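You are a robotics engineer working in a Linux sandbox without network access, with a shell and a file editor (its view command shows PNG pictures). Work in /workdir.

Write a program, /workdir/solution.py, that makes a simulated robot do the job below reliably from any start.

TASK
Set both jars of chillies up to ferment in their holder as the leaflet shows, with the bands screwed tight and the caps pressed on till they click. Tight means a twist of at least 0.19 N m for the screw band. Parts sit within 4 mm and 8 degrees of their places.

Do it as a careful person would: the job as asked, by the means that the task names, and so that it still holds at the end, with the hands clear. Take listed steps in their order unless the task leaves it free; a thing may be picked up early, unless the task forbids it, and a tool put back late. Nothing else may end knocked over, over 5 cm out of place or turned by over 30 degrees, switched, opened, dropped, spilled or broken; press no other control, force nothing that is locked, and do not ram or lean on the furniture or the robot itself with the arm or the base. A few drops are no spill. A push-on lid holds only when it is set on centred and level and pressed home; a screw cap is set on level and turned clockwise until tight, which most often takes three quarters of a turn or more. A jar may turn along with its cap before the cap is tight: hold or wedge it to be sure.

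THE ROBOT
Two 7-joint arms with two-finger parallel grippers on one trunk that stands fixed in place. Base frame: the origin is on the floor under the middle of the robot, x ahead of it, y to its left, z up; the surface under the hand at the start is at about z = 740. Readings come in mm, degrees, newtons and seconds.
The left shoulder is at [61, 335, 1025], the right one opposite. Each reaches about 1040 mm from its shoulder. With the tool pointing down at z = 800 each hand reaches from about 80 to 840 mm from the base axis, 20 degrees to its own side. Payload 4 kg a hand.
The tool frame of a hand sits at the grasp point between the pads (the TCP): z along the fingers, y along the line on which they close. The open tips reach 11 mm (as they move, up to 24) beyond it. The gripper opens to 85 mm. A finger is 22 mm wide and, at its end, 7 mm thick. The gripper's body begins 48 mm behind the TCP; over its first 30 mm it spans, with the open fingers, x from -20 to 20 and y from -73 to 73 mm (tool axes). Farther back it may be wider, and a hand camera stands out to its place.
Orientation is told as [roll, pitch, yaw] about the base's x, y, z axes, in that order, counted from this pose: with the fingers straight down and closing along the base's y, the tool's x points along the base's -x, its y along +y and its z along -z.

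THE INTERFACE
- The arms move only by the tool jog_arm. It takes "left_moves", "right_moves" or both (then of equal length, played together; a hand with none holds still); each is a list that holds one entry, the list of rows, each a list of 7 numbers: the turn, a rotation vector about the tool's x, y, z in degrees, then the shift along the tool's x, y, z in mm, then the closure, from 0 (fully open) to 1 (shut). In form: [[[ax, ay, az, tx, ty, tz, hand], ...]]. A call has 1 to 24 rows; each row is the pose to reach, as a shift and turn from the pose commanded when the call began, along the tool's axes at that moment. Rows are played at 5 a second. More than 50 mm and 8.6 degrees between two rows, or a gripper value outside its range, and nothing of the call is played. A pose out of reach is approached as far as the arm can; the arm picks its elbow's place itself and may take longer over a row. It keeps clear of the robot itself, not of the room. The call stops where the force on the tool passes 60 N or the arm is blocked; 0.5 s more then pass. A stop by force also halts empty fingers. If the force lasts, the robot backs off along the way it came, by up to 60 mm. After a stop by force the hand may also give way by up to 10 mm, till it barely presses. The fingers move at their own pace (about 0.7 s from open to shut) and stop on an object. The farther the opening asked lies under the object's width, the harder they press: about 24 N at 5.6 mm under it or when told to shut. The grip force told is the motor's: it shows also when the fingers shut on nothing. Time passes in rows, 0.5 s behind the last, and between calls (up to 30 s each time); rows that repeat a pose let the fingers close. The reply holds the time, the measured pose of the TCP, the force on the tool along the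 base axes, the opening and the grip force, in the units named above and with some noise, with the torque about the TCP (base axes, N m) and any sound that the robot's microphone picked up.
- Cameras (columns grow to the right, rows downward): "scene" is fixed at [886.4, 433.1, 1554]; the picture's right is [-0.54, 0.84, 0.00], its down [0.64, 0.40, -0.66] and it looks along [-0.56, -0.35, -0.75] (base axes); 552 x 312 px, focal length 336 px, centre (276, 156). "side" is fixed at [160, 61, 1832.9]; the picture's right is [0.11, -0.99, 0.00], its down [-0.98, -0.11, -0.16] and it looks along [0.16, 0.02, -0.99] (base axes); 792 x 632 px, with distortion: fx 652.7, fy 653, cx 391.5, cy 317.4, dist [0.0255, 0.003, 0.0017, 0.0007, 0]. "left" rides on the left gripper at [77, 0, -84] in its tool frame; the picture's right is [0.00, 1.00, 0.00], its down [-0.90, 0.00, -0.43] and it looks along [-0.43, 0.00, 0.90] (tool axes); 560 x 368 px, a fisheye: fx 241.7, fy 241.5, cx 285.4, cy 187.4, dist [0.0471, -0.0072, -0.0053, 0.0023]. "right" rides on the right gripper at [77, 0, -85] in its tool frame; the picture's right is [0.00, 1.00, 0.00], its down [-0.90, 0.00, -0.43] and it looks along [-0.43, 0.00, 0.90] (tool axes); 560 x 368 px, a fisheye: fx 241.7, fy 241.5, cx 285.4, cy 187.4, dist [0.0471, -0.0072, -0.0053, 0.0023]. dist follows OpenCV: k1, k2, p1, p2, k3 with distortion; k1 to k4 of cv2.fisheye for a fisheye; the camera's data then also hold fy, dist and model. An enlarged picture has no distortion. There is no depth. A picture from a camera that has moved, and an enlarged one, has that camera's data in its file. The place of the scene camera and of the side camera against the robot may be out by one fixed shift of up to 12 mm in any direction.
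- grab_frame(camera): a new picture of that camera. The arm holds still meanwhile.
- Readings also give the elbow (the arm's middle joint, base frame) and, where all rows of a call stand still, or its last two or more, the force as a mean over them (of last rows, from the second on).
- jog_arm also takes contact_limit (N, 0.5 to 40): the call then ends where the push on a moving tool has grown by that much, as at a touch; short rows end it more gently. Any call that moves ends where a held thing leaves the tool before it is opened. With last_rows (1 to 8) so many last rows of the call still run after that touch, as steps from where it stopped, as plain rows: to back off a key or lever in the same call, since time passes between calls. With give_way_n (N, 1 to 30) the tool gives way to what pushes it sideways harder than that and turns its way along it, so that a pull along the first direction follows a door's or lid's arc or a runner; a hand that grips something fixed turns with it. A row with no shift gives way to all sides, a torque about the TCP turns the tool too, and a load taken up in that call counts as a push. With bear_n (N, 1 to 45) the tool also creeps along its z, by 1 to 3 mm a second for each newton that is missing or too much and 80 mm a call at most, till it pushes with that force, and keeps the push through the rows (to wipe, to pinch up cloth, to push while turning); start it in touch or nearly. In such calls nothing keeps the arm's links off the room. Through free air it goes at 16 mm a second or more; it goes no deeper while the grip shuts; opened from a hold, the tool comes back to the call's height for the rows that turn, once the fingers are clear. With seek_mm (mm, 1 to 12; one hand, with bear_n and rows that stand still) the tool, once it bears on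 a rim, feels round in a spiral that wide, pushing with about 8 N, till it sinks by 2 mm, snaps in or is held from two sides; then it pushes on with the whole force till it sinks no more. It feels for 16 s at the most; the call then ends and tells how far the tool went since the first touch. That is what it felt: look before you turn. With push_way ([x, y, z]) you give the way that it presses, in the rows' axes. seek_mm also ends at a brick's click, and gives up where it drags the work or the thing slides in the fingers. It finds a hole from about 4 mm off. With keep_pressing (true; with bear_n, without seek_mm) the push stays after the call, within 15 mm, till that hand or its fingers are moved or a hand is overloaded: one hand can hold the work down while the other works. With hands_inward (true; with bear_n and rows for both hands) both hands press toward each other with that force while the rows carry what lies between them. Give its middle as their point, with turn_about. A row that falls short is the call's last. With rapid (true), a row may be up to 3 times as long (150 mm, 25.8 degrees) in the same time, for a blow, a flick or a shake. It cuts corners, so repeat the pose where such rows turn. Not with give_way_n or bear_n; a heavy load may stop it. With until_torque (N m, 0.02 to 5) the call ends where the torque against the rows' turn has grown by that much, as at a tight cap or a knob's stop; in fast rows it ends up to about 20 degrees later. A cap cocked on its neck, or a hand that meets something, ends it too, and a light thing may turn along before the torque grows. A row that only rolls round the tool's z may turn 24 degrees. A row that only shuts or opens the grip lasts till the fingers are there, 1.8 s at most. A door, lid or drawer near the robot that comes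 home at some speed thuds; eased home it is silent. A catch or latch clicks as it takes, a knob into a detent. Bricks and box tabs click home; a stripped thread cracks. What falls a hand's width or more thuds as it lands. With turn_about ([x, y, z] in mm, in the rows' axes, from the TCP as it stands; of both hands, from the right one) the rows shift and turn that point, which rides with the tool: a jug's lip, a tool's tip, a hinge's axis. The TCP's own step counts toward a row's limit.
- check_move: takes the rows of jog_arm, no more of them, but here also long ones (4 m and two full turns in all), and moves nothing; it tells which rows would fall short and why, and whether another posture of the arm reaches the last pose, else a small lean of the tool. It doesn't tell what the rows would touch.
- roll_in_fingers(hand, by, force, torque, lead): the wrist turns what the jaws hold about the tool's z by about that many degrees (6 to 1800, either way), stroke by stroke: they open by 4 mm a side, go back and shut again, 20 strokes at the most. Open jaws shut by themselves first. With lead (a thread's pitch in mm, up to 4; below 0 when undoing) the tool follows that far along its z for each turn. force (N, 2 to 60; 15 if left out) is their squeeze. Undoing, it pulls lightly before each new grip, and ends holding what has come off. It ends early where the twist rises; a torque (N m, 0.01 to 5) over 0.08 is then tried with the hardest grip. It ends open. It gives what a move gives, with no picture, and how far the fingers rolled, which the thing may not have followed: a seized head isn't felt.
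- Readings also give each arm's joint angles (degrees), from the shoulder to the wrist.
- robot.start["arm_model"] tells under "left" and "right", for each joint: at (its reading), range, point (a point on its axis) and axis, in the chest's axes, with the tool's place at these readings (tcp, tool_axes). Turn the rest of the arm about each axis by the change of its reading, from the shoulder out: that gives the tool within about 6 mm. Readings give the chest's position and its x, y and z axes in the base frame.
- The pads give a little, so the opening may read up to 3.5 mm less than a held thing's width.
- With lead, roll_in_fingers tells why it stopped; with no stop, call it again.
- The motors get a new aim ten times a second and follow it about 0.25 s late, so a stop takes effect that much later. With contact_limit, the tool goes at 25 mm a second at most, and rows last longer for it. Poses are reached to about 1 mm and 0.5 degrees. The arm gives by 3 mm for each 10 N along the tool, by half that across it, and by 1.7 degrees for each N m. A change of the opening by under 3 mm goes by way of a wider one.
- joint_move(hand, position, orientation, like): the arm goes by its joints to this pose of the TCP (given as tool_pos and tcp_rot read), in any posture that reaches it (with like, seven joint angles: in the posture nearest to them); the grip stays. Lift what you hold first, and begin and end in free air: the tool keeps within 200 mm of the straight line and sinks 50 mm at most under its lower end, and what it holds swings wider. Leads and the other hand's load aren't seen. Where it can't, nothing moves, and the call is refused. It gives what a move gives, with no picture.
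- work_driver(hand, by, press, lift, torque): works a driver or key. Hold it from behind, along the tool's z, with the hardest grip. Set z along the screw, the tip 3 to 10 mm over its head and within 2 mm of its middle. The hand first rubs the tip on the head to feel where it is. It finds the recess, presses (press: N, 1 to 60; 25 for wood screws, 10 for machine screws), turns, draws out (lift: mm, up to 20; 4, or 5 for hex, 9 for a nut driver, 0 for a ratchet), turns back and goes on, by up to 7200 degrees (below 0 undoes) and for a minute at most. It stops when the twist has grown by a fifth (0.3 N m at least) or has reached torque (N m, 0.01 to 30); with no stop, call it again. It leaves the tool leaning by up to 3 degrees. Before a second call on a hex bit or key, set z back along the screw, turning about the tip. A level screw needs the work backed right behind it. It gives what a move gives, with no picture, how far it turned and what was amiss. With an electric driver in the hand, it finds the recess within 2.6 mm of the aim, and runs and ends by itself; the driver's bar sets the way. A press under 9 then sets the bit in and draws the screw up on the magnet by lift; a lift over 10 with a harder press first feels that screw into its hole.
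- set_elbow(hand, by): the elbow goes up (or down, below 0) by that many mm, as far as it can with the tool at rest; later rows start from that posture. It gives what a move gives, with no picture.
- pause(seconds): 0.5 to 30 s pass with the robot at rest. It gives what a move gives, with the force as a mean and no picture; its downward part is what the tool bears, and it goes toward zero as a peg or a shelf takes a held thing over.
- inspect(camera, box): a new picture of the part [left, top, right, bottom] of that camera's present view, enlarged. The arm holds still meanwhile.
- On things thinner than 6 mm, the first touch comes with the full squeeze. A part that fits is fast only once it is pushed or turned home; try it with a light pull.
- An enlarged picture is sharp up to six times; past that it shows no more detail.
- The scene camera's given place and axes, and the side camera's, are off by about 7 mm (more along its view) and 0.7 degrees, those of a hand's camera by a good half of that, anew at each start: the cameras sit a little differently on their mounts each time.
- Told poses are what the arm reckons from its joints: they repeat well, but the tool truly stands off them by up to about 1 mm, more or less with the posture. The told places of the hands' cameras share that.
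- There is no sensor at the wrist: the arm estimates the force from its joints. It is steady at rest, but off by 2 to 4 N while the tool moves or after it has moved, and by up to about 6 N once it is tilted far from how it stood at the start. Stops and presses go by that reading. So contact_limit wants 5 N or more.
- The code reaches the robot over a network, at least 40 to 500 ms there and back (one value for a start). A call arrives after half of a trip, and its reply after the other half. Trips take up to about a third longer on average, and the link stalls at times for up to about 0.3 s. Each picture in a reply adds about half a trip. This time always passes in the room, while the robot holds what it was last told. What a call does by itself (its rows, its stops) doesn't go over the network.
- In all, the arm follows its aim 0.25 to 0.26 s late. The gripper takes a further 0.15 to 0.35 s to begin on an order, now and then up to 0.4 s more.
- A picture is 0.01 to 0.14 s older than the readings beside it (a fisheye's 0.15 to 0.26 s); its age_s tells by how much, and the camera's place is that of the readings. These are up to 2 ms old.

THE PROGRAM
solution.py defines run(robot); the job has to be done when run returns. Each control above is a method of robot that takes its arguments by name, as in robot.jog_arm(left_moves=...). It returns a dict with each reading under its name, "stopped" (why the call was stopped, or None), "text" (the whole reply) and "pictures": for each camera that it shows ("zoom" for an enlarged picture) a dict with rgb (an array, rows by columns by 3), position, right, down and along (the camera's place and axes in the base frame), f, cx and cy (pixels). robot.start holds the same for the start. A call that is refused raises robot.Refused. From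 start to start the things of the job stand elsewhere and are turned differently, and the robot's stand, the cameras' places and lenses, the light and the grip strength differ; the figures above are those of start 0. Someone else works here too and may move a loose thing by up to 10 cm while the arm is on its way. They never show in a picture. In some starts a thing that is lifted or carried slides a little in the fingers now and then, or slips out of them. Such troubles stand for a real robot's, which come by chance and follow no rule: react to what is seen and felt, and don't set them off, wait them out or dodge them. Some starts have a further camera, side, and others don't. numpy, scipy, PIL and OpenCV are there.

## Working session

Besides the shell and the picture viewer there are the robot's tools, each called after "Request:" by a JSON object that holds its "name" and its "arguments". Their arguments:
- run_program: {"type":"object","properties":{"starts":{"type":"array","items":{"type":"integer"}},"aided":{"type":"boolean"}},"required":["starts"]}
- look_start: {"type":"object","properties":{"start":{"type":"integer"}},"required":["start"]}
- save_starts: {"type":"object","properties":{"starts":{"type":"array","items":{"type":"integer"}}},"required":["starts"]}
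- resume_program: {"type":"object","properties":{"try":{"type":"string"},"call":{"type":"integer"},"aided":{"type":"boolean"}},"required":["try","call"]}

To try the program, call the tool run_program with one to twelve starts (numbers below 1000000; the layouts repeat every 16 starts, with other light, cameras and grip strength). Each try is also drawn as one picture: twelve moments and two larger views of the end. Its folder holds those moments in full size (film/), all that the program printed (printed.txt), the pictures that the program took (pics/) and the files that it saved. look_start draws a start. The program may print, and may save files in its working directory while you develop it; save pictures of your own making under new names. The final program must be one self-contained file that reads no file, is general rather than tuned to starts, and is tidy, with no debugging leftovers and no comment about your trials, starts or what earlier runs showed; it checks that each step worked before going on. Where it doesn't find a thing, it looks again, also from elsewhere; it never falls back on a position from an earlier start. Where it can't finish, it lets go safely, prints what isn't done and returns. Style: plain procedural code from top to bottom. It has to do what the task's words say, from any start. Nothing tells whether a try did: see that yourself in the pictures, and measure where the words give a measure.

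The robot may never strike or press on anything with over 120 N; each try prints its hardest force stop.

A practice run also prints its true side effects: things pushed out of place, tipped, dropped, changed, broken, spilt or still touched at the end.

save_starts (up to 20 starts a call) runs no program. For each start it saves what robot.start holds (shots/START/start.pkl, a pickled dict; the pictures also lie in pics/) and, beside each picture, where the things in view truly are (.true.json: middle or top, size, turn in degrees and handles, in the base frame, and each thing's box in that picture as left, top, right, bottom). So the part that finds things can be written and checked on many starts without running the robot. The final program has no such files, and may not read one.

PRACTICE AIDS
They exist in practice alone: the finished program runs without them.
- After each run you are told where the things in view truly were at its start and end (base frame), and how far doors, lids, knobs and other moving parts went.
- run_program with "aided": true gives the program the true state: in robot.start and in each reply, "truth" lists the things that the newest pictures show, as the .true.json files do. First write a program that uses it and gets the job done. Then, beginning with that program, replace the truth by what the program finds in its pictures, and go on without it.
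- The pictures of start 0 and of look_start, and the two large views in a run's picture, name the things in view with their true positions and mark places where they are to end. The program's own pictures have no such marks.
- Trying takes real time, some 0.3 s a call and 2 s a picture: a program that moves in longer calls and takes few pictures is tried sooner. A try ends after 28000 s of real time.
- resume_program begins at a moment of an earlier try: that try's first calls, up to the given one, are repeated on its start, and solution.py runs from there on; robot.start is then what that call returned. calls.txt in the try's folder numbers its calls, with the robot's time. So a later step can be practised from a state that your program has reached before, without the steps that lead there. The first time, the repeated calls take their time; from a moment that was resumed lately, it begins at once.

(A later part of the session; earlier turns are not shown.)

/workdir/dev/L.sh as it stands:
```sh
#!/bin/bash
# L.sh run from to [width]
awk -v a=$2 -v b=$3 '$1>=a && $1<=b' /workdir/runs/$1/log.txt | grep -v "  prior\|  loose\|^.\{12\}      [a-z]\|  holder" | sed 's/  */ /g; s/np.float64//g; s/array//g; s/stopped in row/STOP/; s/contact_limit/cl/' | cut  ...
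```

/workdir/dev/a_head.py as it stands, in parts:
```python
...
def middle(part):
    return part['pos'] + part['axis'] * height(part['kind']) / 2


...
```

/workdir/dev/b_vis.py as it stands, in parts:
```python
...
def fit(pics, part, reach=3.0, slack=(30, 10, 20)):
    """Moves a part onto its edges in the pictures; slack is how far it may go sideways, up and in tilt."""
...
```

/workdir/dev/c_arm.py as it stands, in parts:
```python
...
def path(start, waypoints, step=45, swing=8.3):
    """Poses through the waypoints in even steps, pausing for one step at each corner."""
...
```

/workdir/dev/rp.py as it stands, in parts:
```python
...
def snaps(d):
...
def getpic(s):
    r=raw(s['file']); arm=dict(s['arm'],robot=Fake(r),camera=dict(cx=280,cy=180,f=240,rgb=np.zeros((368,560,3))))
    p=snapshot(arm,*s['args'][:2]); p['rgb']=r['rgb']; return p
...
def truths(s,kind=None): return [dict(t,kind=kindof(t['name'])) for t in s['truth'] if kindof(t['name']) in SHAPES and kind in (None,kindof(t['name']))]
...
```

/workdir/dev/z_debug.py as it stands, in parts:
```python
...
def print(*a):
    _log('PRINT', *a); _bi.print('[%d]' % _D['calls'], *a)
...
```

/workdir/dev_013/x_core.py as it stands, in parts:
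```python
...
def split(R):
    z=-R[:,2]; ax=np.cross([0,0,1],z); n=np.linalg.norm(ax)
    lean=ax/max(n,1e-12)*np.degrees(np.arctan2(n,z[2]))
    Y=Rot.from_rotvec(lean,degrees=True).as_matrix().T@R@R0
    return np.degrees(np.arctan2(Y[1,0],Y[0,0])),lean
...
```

```bash
cd /workdir; cat > /tmp/an3.py <<'E'
exec(open('/workdir/dev/rp.py').read())
import collections
# weight offsets through time, and take-picture edges
for run in sorted(glob.glob('runs/014_start*')):
    S=snaps(os.path.basename(run)); H=S[-1]['world']['holder']
    for side in (-1,1):
        seq=[]
        for s in S:
            w=[t for t in truths(s,'weight') if t['centre'][2]>835 and t['centre'][2]<850 and abs(t['centre'][1]-H[1]-55*side)<12 and abs(t['centre'][0]-H[0])<12]
            if w:
                o=tuple(np.array(w[0]['centre'][:2])-[round(H[0],-1),round(H[1],-1)+55*side])
                if not seq or seq[-1][1]!=o: seq.append((s['by'][:5]+str(s['call']),o))
        print(run[-3:],side,' '.join('%s(%d,%d)'%(a,*o) for a,o in seq))
E=collections.defaultdict(list)
for run in sorted(glob.glob('runs/014_start*')):
    for s in snaps(os.path.basename(run)):
        if s['by']=='take':
            pic=getpic(s); c=s['args'][0]
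            part=min(s['world']['loose'],key=lambda p:np.linalg.norm(middle(p)-c))
            p=fit([pic],fit([pic],part,2,(30,3,10)),1.3); E[p['kind']].append((p['edges'],p['colours']))
for k,v in E.items(): print(k,np.sort(np.array(v)[:,0])[:6],np.sort(np.array(v)[:,1])[:6])
E
python3 /tmp/an3.py
```

```text
101 -1 look_116(-1,0) look_136(0,0) look_244(0,-1) _rl250(1,-1) _rl264(1,0) _rl271(1,-1) _rl282(1,0) _yaws295(0,0) measu314(1,0) look_420(2,0)
101 1 look_96(1,-2) look_174(0,-3) _rl180(2,-3) _rl187(1,-4) _rl194(0,2) _rl201(-1,-3) look_205(-1,-2) _rl212(-1,-1) _yaws225(-2,-1) look_442(-1,-1)
102 -1 
102 1 look_97(-4,-1)
103 -1 
103 1 look_223(-1,0) look_285(2,1) _rl291(4,1) _rl305(-1,-1) _rl312(3,-2) _rl323(4,-1) _yaws336(4,0)
104 -1 look_116(0,0) _rl253(0,1) _rl260(0,0) _rl267(1,2) _rl274(0,0) _rl285(-1,1) _yaws298(0,1) look_325(1,1)
104 1 look_96(0,0) look_176(0,1) _rl182(1,1) _rl196(1,-1) _rl203(1,2) _rl223(2,1) _yaws227(1,1) look_345(2,1)
105 -1 look_115(4,0) look_243(3,0) _rl256(3,-1) _rl263(-2,0) _rl270(2,-3) _rl281(2,-1) _rl290(2,0) measu313(3,0)
105 1 look_96(0,0) look_172(-1,0) _rl178(0,0) _rl185(-1,0) _rl192(1,-1) _rl199(0,1) _rl219(1,1) _yaws223(0,1)
106 -1 look_115(0,-1) look_254(1,-2) _rl260(1,0) _rl267(1,-1) _rl274(0,2) _rl281(1,-1) _rl292(0,0) _yaws305(-1,-1) look_334(0,-1)
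106 1 look_96(-1,1) look_157(0,1) measu176(-1,1) _rl189(0,0) _rl203(1,0) _rl210(1,1) _yaws234(-1,1) _rl292(0,1)
107 -1 look_130(-1,1) _rl269(0,2) _rl276(1,1) _rl283(1,-1) _rl290(2,1) _rl301(1,2) _rl310(2,3) _yaws314(0,2) look_333(1,2)
107 1 look_110(1,1) look_188(0,1) _rl194(0,0) _rl208(-1,0) _rl215(0,-1) _rl226(2,0) _rl235(1,0) _yaws239(0,0) _rl310(0,1) look_445(0,0)
108 -1 look_140(0,-1) _rl245(0,-2) _yaws249(0,-1) look_269(0,-3) _rl282(1,-3) _rl289(0,2) _rl296(-1,-2) _rl307(-1,0) _rl316(-2,0) _yaws320(-2,-1) look_345(-2,0)
108 1 look_120(0,0) look_198(-2,0) _rl204(-1,-2) _rl211(-1,-1) _rl218(0,0) _rl225(-3,0) look_229(-1,0) _rl236(0,1) _rl245(0,2) _yaws249(0,1)
109 -1 look_121(-1,0) _rl271(0,-1) _rl278(-1,-1) _rl285(2,0) _rl292(0,0) _rl303(1,1) _rl312(0,1) _yaws316(0,0)
109 1 look_101(0,-3) look_186(-1,-3) _rl192(0,-4) _rl206(-1,1) _rl213(-3,-3) look_217(-2,-2) _rl224(-2,0)
110 -1 look_116(0,-1) look_245(-1,-1) _rl251(0,-1) _rl258(0,-2) _rl265(0,1) _rl272(-1,-1) _rl283(-1,1) _yaws296(-2,0) look_317(-1,0)
110 1 look_96(1,0) _rl180(1,-1) _rl187(1,0) _rl194(-1,0) _rl212(0,0) _yaws225(-1,0) look_336(0,0)
111 -1 look_116(0,1)
111 1 look_96(0,1) look_169(1,0) _rl175(2,1) _rl189(0,2) _rl196(0,0) look_200(-1,0) _rl207(-1,1) _rl216(-1,0)
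t99 -1 look_108(-1,1) look_128(-1,0) _rl153(0,0) _rl160(0,1) _rl167(1,0) _rl174(1,1) _rl185(0,2) _rl194(1,2) _yaws198(0,1)
t99 1 
green jar [0.69 0.72 0.78 0.8  0.81 0.86] [0.79 0.94 0.96 0.99 0.99 1.  ]
red jar [0.   0.64 0.77 0.85 0.87 0.94] [0.   0.64 0.86 0.86 0.91 0.97]
weight [0.92 0.92 0.94 0.94 0.94 0.96] [1. 1. 1. 1. 1. 1.]
lid [0.86 0.91 0.96 0.96 0.96 0.97] [1. 1. 1. 1. 1. 1.]
band [0.94 0.94 0.94 0.94 0.95 0.95] [0.82 1.   1.   1.   1.   1.  ]
cup [0.93 0.94 0.95 0.96 0.97 0.97] [1. 1. 1. 1. 1. 1.]
bell [0.85 0.9  0.94 0.96 0.97 0.98] [0.51 0.51 0.58 0.66 0.84 1.  ]
cap [0.05 0.85 0.97 0.97 0.99 0.99] [0. 1. 1. 1. 1. 1.]
```

```bash
cd /workdir; dev/L.sh 014_start103 215 340 150 | grep -v "grasp\|CLOSE" | sed 's/the force on the tool.*//' | awk 'NR<=8 || NR>=26' | head -90
```

```text
 215 270.5 mv r [ 482.4 15.5 940.9 -179.9 0.1 0. ] e [0. 0.5 0.8] F [1.8, -1.3, -1.7] Tz 0.02 w 14.1 
 216 270.5 HELD weight [482.5 15.6 900.7] tilt 0.1 score 0.86 | err [ 0.6 -0.4 -0.3] tilt 0 yaw 88.0 tool [ 0.1 0. 40.2] [ 0.1 -0.1]
 217 270.5 TARGET [520.2 15. ] pocket [520.2 15. ]
 218 272.5 mv r [ 519.9 15.1 906.9 -179.9 -0.1 -0.4] e [-0.1 0.1 -0.3] F [1.5, -0.9, -2.5] Tz 0.18 w 14.1 
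 219 274.6 mv r [ 519.4 15. 883. -179.9 -0.1 -0.4] e [-0.6 -0. -0.1] F [0.1, 0.1, 0.3] Tz 0.03 w 14.1 {'cl': 6} 
 219 274.6 LOWER above 0.1 foot [519.8 14.9 80.8]
 220 276.0 mv r [ 519.4 15. 883.2 -179.9 -0.1 -0.4] e F [0.6, -0.1, 1.0] Tz -0.06 w 19.5 
 221 277.2 mv r [ 519.7 15. 919.2 -180. 0. -0.4] e [-0.1 -0. 1.1] F [0.3, -1.1, 1.4] Tz 0.02 w 19.5 
 245 310.7 mv r [373.4 8.1 978.3 -30. 0.2 0.1] e [-0.3 -0.1 0.2] F [1.8, 0.1, -0.9] Tz -0.09 w 31.5 
 246 311.7 mv r [ 373.4 8.4 1000.3 -30. 0.2 0.1] e [-0.2 0.2 0.3] F [0.5, -1.2, -0.3] Tz 0.0 w 31.5 
 246 311.7 ===== red jar lid
 247 315.2 mv r [ 299.1 -479.3 1081.1 -91.4 -0.1 -0.1] e [-0.9 0.7 1.1] F [0.1, -1.1, -0.7] Tz 0.07 w 31.5 
 249 318.8 mv l [523.9 334.8 858.6 -90. 0. -0. ] e [-0.2 -0.7 0.6] F [0.9, -1.3, 0.2] Tz 0.14 w 38.1 
 253 321.2 mv l [522.7 335.3 811. -90. 0. -0. ] e [-0.7 -0.4 0.8] F [-0.6, -1.1, 0.2] Tz 0.15 w 38.1 
 255 323.2 mv l [523.6 334.8 786.2 -90. 0. -0. ] e [ 0.1 -1.1 0.4] F [-0.6, -1.1, 0.3] Tz 0.31 w 38.1 {'cl': 8} 
 256 324.7 mv l [523.5 334.7 786. -90. 0. -0. ] e F [-0.6, -1.0, 0.1] Tz 0.31 w 20.1 
 257 325.7 mv l [524.1 334.5 816.8 -90.1 0. -0. ] e [ 0.6 -1.1 0.9] F [-0.3, -1.2, -0.2] Tz 0.03 w 20.1 
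 258 330.3 mv l [ 481.9 14.9 937.1 -180. 0. -0. ] e [-0.3 -0.1 1.1] F [-1.0, -0.5, -0.2] Tz 0.31 w 20.1 
 259 330.3 HELD lid [483.8 14.4 901.5] tilt 0.2 score 0.97 | err [ 0.7 -0.6 0.5] tilt 0 yaw -89.0 tool [ 1.9 0.5 35.6] [-0.1 -0.2]
 260 330.3 TARGET [521.1 14.8] pocket [521.1 14.8]
 261 332.3 mv l [ 519.1 15.9 902.9 -180. 0. -0. ] e [-0.2 0.7 0.3] F [0.4, -1.8, -1.0] Tz 0.15 w 20.1 
 262 333.8 mv l [ 519.1 15.3 892.1 -180. 0. -0. ] e [-0.1 -0.1 3.7] F [-1.1, -1.1, 4.6] Tz 0.32 w 20.1 {'cl': 6} 
 262 333.8 LOWER above 3.5 foot [521. 14.8 94.5]
 263 335.6 mv l [ 519.1 15.3 892.1 -180. 0. -0. ] e F [0.0, -1.8, -0.8] Tz 0.3 w 33.9 
 264 336.7 mv l [ 518.8 15.4 923.9 -180. -0. -0.1] e [-0.3 0.1 -3.2] F [0.0, -1.1, -1.1] Tz 0.1 w 33.9 
 265 338.3 mv l [ 505.1 14.7 948.5 -180. -0. -0.1] e [-0.8 -0.1 0. ] F [-0.4, -0.2, 0.1] Tz 0.04 w 33.9 
 266 338.3 PLACED lid [521.2 15.2 856.4] tilt 0.1 score 0.99 | err [1.1 0.2 0.4] tilt 0 yaw -89.0 shift [0.1 0.4 0.4]
 266 338.3 ===== red jar band
 268 341.6 mv l [ 561.3 243.7 857.7 -180.1 0. 0.3] e [ 0.3 0.4 -0.3] F [0.0, -2.0, -0.1] Tz 0.0 w 74.1 
 272 343.9 mv l [ 561.2 243.5 799.2 -180.1 0. 0.2] e [0.5 0.5 0.3] F [-0.8, -1.2, -0.1] Tz 0.18 w 74.1 
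 274 346.2 mv l [ 560.7 243.2 772.6 -180.1 0. 0.2] e [-0.1 0.2 -0.1] F [-0.1, -1.3, 0.1] Tz 0.18 w 74.1 {'cl': 8} 
 275 348.2 mv l [ 560.6 243.2 772.8 -180.1 0. 0.2] e F [0.0, -1.3, -0.1] Tz 0.12 w 56.7 
 276 349.2 mv l [ 560.8 242.7 802.7 -180.1 0. 0.3] e [ 0. -0.4 0. ] F [0.5, -1.6, -0.7] Tz 0.02 w 56.7 
 277 352.6 mv l [ 483.3 14.2 940.1 -180.1 -0. -0.2] e [ 0.2 -0.6 -0.8] F [0.1, -1.0, -0.8] Tz 0.19 w 56.7 
 278 352.6 HELD band [483.1 14. 918.7] tilt 1.0 score 0.84 | err [-0. -0. 0.7] tilt 0 yaw 116.0 tool [-0.3 0.2 21.4] [-0.7 0.3]
 279 352.6 TARGET [520.8 15.2] pocket [521.1 14.8]
 280 354.6 mv l [ 521.7 15.6 906.4 -180. -0.3 0.5] e [ 0.4 0.1 -0. ] F [1.0, -1.8, -0.1] Tz 0.23 w 56.7 
 281 357.4 mv l [ 521.6 15.3 880.5 -180. -0.2 0.4] e [ 0.2 -0.2 4. ] F [0.5, -1.3, 1.1] Tz 0.3 w 56.7 {'cl': 6} STOP 10 (left hand): the force on the 
 281 357.4 LOWER above 4.1 foot [521.2 15. 97.1]
 282 358.7 mv l [ 521.6 15.3 880.5 -180. -0.2 0.4] e F [1.4, -1.3, 0.8] Tz 0.25 w 69.9 
 283 359.9 mv l [ 521.4 15.6 915.5 -180. -0.2 0.4] e [-0.2 0.3 0. ] F [-1.0, -0.9, 1.0] Tz -0.06 w 69.9 
 284 361.5 mv l [ 506.7 15. 942.6 -180. 0.1 0.2] e [ 1.1 -0.2 0.1] F [0.3, -0.7, -0.6] Tz 0.12 w 69.9 
 285 361.5 PLACED band [521.1 15.2 858.8] tilt 0.6 score 0.91 | err [1. 0.2 0.8] tilt 0 yaw 116.0 shift [ 0.3 -0.1 0.8]
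 286 363.1 mv l [ 521. 15.4 905.6 -180. 0.2 0.3] e [-0.1 0.2 -0.1] F [-0.5, -0.2, -0.8] Tz 0.13 w 72.0 
 287 365.2 mv l [520.9 15.5 905.3 -84.3 -0. 0.3] e [-0.1 0.3 -0.4] F [-1.1, 0.4, -0.2] Tz 0.07 w 72.0 
 288 366.7 mv l [521. 15.3 880.4 -84.6 -0. 0.3] e [-0.1 0.1 -0.3] F [0.7, -0.1, 1.3] Tz 0.26 w 72.0 
 289 368.6 mv l [520.7 15.3 880.6 -84.6 -0. 0.2] e F [0.1, 0.0, 1.2] Tz 0.22 w 56.1 
 290 375.6 mv l [ 520.4 14.8 876.6 -334.8 -0. 0.1] e [-0.6 -0.4 -4. ] F [-2.9, 1.8, 8.7] Tz 0.16 w 55.2 {'bear_n': 8} 
 291 375.6 ROLL 8 143.0 -139.0 rel 78.0 Tz 0.16 
 292 377.5 mv l [ 520.2 15. 876.6 -334.8 -0.1 0. ] e F [1.2, -1.1, -1.1] Tz 0.08 w 72.3 
 293 378.4 mv l [ 521.8 15.3 897.4 -334.8 -0.2 0. ] e [ 0.7 0.1 -5.3] F [0.8, -1.0, -0.6] Tz -0.1 w 72.3 
 294 382.8 mv l [521.8 14.5 897.6 -84.4 -0.3 -0.1] e [ 0. -0.8 0.2] F [0.5, -0.6, -0.1] Tz 0.14 w 72.3 
 295 384.2 mv l [520.9 15.5 877.1 -84.7 0.3 -0.2] e [-0.2 0.3 -0.6] F [0.4, -0.8, -0.6] Tz 0.22 w 72.3 
 296 386.2 mv l [521.2 15.5 877.4 -84.7 0.3 -0.1] e F [0.9, -0.5, -0.5] Tz 0.16 w 56.7 
 297 393.2 mv l [ 521.2 15.1 873.1 -334.7 -0. -0.2] e [ 0.1 -0.1 -4.6] F [-1.6, -0.9, 8.0] Tz 0.15 w 56.4 {'bear_n': 8} 
 298 393.2 ROLL 8 142.0 -26.0 rel 192.0 Tz 0.15 
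 299 395.1 mv l [ 521.3 15. 873.1 -334.7 0.1 -0.2] e F [0.9, -1.4, 0.5] Tz 0.04 w 72.3 
 300 396.1 mv l [ 521. 15.7 895. -334.7 0.1 0.3] e [-0.1 0.5 -4.7] F [0.2, -2.9, -1.0] Tz 0.02 w 72.3 
 301 400.5 mv l [521.4 15.8 894.5 -84.6 0.2 0.4] e [ 0.4 0.1 -0.5] F [0.3, -0.6, -1.2] Tz 0.1 w 72.3 
 302 401.9 mv l [521.6 15.1 874.3 -84.8 0. -0. ] e [ 0.5 -0.1 -0.4] F [0.3, -0.4, -2.4] Tz 0.25 w 72.3 
 303 403.9 mv l [521.6 15.1 874.4 -84.8 -0. 0.1] e F [0.5, -0.3, -2.4] Tz 0.26 w 56.7 
 304 410.9 mv l [ 520.5 15. 866.7 -335. 0. -0.1] e [-1.1 -0.1 -7.6] F [-1.1, -1.6, 5.9] Tz 0.14 w 54.9 {'bear_n': 8} 
 305 410.9 ROLL 8 -19.0 100.0 rel 119.0 Tz 0.14 
 306 412.8 mv l [ 520.3 15.1 866.6 -335.1 0. -0.1] e F [0.4, -2.1, 0.2] Tz 0.09 w 72.3 
 307 413.8 mv l [ 521.9 16. 896.7 -334.7 0.1 0.3] e [ 0.8 0.8 -2.5] F [-0.9, -1.1, -0.2] Tz 0.12 w 72.3 
 308 418.2 mv l [522.1 15. 896.8 -84.7 0.1 0.1] e [ 0.2 -1. 0.1] F [0.4, -0.8, 1.0] Tz 0.12 w 72.3 
 309 419.6 mv l [521. 13.9 874.2 -85. -0.1 -0.2] e [-0.1 -1.3 -0. ] F [-0.9, -0.7, 0.5] Tz 0.27 w 72.3 
 310 421.4 mv l [521.2 14.1 874.3 -84.9 -0.1 -0.2] e F [-1.5, -0.1, 0.7] Tz 0.2 w 56.7 
 311 428.6 mv l [ 522.1 14.9 870.6 -334.8 0. -0.5] e [ 1.1 0.1 -3.6] F [0.1, 1.1, 6.8] Tz 0.17 w 55.2 {'bear_n': 8} 
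 312 428.6 ROLL 8 102.0 -139.0 rel 119.0 Tz 0.17 
 313 430.5 mv l [ 522.1 15. 870.5 -335. -0. -0.4] e F [-0.1, -0.8, -1.6] Tz 0.1 w 72.3 
 314 431.6 mv l [ 520.9 14.7 901.4 -335. 0. -0.1] e [-1.2 -0.2 -4.2] F [0.7, -1.0, -2.2] Tz -0.04 w 72.3 
 315 433.2 mv l [ 534.6 21.2 935.2 -335. 0. -0.1] e [-0.2 -0.4 -0.8] F [0.0, -0.1, -2.2] Tz 0.16 w 72.3 
 316 433.2 PLACED band [521.3 14. 852.2] tilt 0.6 score 0.91 | err [1.4 0.1 0.2] tilt 0 yaw -139.0 shift [ 0.2 -1.1 0.7]
 317 433.2 YAWS [('red jar', 102.0), ('band', -139.0)]
 318 438.2 mv l [ 521.6 14.4 920.5 -199.8 -0.3 0.1] e [0.3 0.4 0.2] F [1.1, 0.3, -0.1] Tz 0.1 w 36.3 
 319 439.4 mv l [ 521.3 14.7 898.5 -199.9 -0.3 0.1] e [0. 0.7 0.2] F [1.0, -0.4, 0.1] Tz 0.15 w 36.3 
 320 441.2 mv l [ 521.6 13.7 890.7 -199.9 0.2 -0.1] e [ 0.3 -0.3 4.4] F [0.1, -1.0, 0.7] Tz 0.19 w 36.3 {'cl': 6} STOP 5 (left hand): the force on the
 321 443.1 mv l [ 522. 13.6 890.4 -200.1 -0.1 -0.4] e F [-6.9, 3.8, 31.1] Tz 0.21 w 36.9 {'bear_n': 32} 
 322 445.2 mv l [ 526.5 11.2 887.3 -229.2 -1.1 -1.6] e [ 4.5 -2.4 -3.1] F [-1.3, 0.8, 30.1] Tz 0.33 w 41.1 {'bear_n': 32, 'until_torque': 0.8} 
 323 445.2 ROLL 32 99.0 -144.0 rel 117.0 Tz 0.33 
 324 446.5 mv l [ 525.1 11.3 889.4 -229.9 -0.5 -0.8] e F [4.0, -3.3, 5.9] Tz 0.07 w 37.2 {'bear_n': 3} 
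 326 448.9 mv l [ 525.4 11.5 923.4 -229.9 -0.6 -0.7] e [ 0.3 0.2 -1. ] F [-0.5, -0.6, -0.3] Tz 0.11 w 36.3 
 326 448.9 mv l [ 525.4 11.5 923.4 -229.9 -0.6 -0.7] e [ 0.3 0.2 -1. ] F [-0.5, -0.6, -0.3] Tz 0.11 w 36.3 
 327 451.0 mv l [ 520.8 14.1 920.7 -199.9 0.1 -0.1] e [-0.5 0.1 0.4] F [0.4, -0.4, -0.7] Tz 0.07 w 36.3 
 328 452.2 mv l [ 520.9 13.8 897.8 -199.9 0.1 -0.1] e [-0.4 -0.2 -0.5] F [-0.8, -0.6, -1.2] Tz -0.03 w 36.3 
 329 453.8 mv l [ 521.2 13.6 890.8 -199.9 0.1 -0.1] e [-0.1 -0.4 4.5] F [-0.2, -0.4, -0.4] Tz 0.14 w 36.3 {'cl': 6} STOP 4 (left hand): the force on t
 330 455.6 mv l [ 521.7 13.5 890. -199.9 -0.3 -0.4] e F [-7.4, 4.4, 32.0] Tz 0.23 w 38.7 {'bear_n': 38} 
 331 458.6 mv l [ 525.6 7.9 889.2 -229.2 -1.4 -1.1] e [ 3.9 -5.6 -0.8] F [-2.0, -2.7, 36.5] Tz 0.38 w 39.6 {'bear_n': 38, 'until_torque': 0.8} 
 332 458.6 ROLL 38 97.0 -147.0 rel 116.0 Tz 0.38 
```

```bash
cd /workdir; cat > /tmp/an4.py <<'E'
import re,glob,numpy as np
np.set_printoptions(precision=1,suppress=True)
for f in sorted(glob.glob('runs/014_start*/log.txt')):
    L=[l for l in open(f) if ' mv ' in l]
    for i,l in enumerate(L):
        if "until_torque" in l:
            def P(l):
                s=l.split(' mv ')[1]; side=s[0]
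                pose=np.array(s[s.index('[')+1:s.index(']')].split(),float); F=np.array(eval(re.search(r'F (\[.*?\])',s).group(1)))
                return side,pose,F
            s,p0,F0=P(L[i-2]); _,p1,F1=P(L[i-1]); _,p2,F2=P(l); _,p3,F3=P(L[i+1])
            r=p0[:2]-[61,335 if s=='l' else -335]; d=np.linalg.norm(r); r/=d; R=np.array([r,[-r[1],r[0]]])
            print(f[14:17],s,'span %d'%d,'pressF',R@F1[:2],'%.0f'%F1[2],'moved',R@(p1-p0)[:2],'after roll',R@(p2-p0)[:2],'F',R@F2[:2],'off',R@(p3-p0)[:2],'F',R@F3[:2])
E
python3 /tmp/an4.py
```

```text
101 l span 525 pressF [-8.2 -1.2] 31 moved [ 0.1 -0.1] after roll [ 3.7 -1.4] F [-2.9 -1.8] off [ 2.5 -1. ] F [-2.8  0.9]
101 l span 525 pressF [-9.8 -1.3] 35 moved [ 0.4 -0.7] after roll [ 6.2 -2.9] F [-3.9 -2.8] off [ 4.4 -2.5] F [ 2.7 -2.3]
101 l span 560 pressF [-10.4  -2.2] 30 moved [ 0.5 -0.1] after roll [ 5.2 -3. ] F [-3.4 -4.9] off [ 3.7 -2.1] F [ 1.9 -5.2]
101 l span 560 pressF [-10.4  -1.7] 34 moved [ 1.2 -0.1] after roll [ 7.  -2.8] F [-2. -2.] off [ 5.4 -3.2] F [-2.7 -0.5]
103 l span 561 pressF [-7.8 -0.8] 31 moved [0.4 0.1] after roll [5.4 0.8] F [-1.5 -0.1] off [4.2 0. ] F [ 5.2 -0.4]
103 l span 561 pressF [-8.6 -0.6] 32 moved [0.5 0.2] after roll [ 6.9 -2.2] F [-0.1 -3.4] off [ 3.9 -2.1] F [ 0.4 -1.1]
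104 l span 490 pressF [-7.7  0.4] 31 moved [ 0.7 -0.6] after roll [ 5.4 -3.1] F [-0.2 -3.9] off [ 2.9 -1.2] F [-2.4  2.2]
104 l span 490 pressF [-8.7  1.4] 35 moved [0.6 0. ] after roll [ 6.6 -2. ] F [-1.3 -3. ] off [ 4.  -2.6] F [-1.5  1.8]
104 r span 502 pressF [-5.8  0.2] 32 moved [ 0.6 -1. ] after roll [ 2.6 -1.1] F [-2.1  1.1] off [-0.2  0.5] F [-0.4 -1.2]
104 r span 501 pressF [-8.6  2.2] 37 moved [ 0.5 -1.1] after roll [ 3.2 -2.1] F [-3.3  0.4] off [ 0.3 -0.2] F [-0.6 -0.5]
105 l span 509 pressF [-9.  -0.7] 31 moved [ 0.8 -0.4] after roll [ 6.  -2.9] F [-2.3 -1.8] off [ 3.5 -1.5] F [ 3.2 -1.3]
105 l span 509 pressF [-8.6  0.2] 35 moved [0.3 0. ] after roll [ 6.6 -2.8] F [-2.6 -1.6] off [ 4.7 -3.3] F [ 0.1 -0.3]
105 r span 570 pressF [-8.6 -2.4] 30 moved [ 1.4 -0. ] after roll [5.7 3.5] F [-0.9  1.2] off [4.2 2.2] F [5.2 0.6]
105 r span 571 pressF [-6.9 -2.1] 35 moved [ 0.6 -0.1] after roll [ 6. -2.] F [ 2.7 -4.6] off [ 1.7 -1.5] F [ 2.4 -3.3]
106 l span 533 pressF [-9.   0.3] 32 moved [ 0.5 -0.5] after roll [ 6.  -3.1] F [-0.3 -3.1] off [ 3.6 -1. ] F [ 3.3 -2.1]
106 l span 532 pressF [-8.7  0.2] 35 moved [1.5 0.2] after roll [ 7.4 -2.1] F [-1.9 -1.2] off [ 4.5 -1.4] F [ 4.8 -1.4]
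106 r span 543 pressF [-7.7  0.2] 30 moved [ 0.3 -0.4] after roll [ 2.7 -1.5] F [-2.3 -2.6] off [ 1.9 -0.8] F [ 2.9 -1.9]
106 r span 544 pressF [-8.5  0.8] 35 moved [ 0.9 -0.9] after roll [ 4.5 -2.7] F [-1.6 -0.6] off [ 2.9 -1.7] F [ 4.1 -2.8]
107 l span 552 pressF [-8.8 -2.1] 31 moved [ 1.2 -0.5] after roll [ 5.  -1.9] F [-1.4 -1.3] off [ 3.5 -1.2] F [ 3.1 -0.6]
107 l span 553 pressF [-10.1  -0.5] 34 moved [ 0.8 -0.4] after roll [ 7.  -2.6] F [-2.8 -3. ] off [ 4.3 -1.5] F [ 2.9 -1.1]
107 r span 612 pressF [-7.8 -1.2] 30 moved [0.4 0.6] after roll [ 3.3 -1. ] F [-3.  -2.8] off [ 2.4 -0.7] F [ 1.7 -1.5]
107 r span 612 pressF [-10.1  -2.6] 32 moved [0.6 1.2] after roll [ 6.8 -1.6] F [-1.2 -4.6] off [ 4.1 -0.8] F [ 3.1 -2.6]
108 l span 574 pressF [-4.7 -2.3] 27 moved [2.  0.1] after roll [ 5.3 -0.7] F [-1.9 -3.4] off [ 2.6 -0.1] F [ 0.8 -1.3]
108 l span 574 pressF [-12.   -0.4] 35 moved [ 0.9 -0.1] after roll [ 5.2 -1.7] F [-2.5 -2.4] off [ 3.4 -0.8] F [ 1.6 -0.6]
108 r span 585 pressF [-9.3 -0.4] 31 moved [1.7 2.1] after roll [5.8 2.3] F [-3.8  1.2] off [ 3.7 -0.2] F [ 1.8 -0.8]
108 r span 586 pressF [-9.2 -1.3] 33 moved [0.8 0.9] after roll [ 7.3 -2.1] F [-0.8 -4.6] off [ 3.4 -2.1] F [-1.5  0. ]
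109 l span 474 pressF [-6.3 -1.3] 32 moved [ 1.3 -0.5] after roll [ 4.  -1.3] F [-3.7 -2.7] off [ 2.5 -0.6] F [ 2.1 -1.9]
109 l span 474 pressF [-6.7 -0.5] 36 moved [0.8 0. ] after roll [ 1.5 -1.8] F [-9.7 -3.3] off [ 0.4 -1.8] F [-2.4 -2.6]
109 l span 513 pressF [-8.  -0.3] 31 moved [ 0.5 -0.3] after roll [ 4.4 -1.4] F [-3.2 -1.5] off [ 3.  -1.1] F [ 1.8 -1.3]
109 l span 513 pressF [-8.2  0.1] 35 moved [ 1.1 -0.7] after roll [ 6.6 -3.3] F [-0.6 -2.6] off [ 2.1 -0.8] F [-0.2 -0. ]
110 l span 535 pressF [-7.7 -1. ] 28 moved [ 1.6 -1. ] after roll [ 4.8 -2.3] F [-2.3 -0.6] off [ 3.8 -1.2] F [ 2.1 -0.6]
110 l span 535 pressF [-10.3  -1.7] 36 moved [ 0.8 -0.5] after roll [ 6.1 -2.2] F [-1.1 -2.6] off [ 2.6 -0.8] F [ 2.1 -0.3]
110 r span 640 pressF [-4.8 -2.9] 27 moved [ 2.  -1.2] after roll [ 6.3 -1.3] F [-1.5 -3. ] off [ 4. -1.] F [ 4.3 -2. ]
110 r span 640 pressF [-8.6 -2.6] 32 moved [0.7 0.1] after roll [ 7.  -3.1] F [-0.8 -3.4] off [ 2.6 -2.6] F [-1.4 -1.5]
111 l span 537 pressF [-7.6 -1.6] 31 moved [-0.   0.4] after roll [ 3.3 -0.5] F [ 2.6 -3. ] off [ 0.6 -1.5] F [-0.3 -1.1]
111 l span 537 pressF [-7.3 -2.7] 35 moved [0.5 0.2] after roll [ 5.4 -2.6] F [ 1.8 -4.7] off [ 3.2 -2.5] F [-0.6 -0.1]
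99/ l span 514 pressF [-7.6  0.6] 31 moved [ 1.1 -0.4] after roll [ 5.9 -2.6] F [ 2.  -3.1] off [ 3.2 -1.1] F [1.9 1.8]
99/ l span 514 pressF [-7.4 -1.9] 37 moved [ 1.5 -0.3] after roll [ 6.3 -2.2] F [ 1.  -0.5] off [ 4.3 -1.9] F [ 4.2 -0.2]
```

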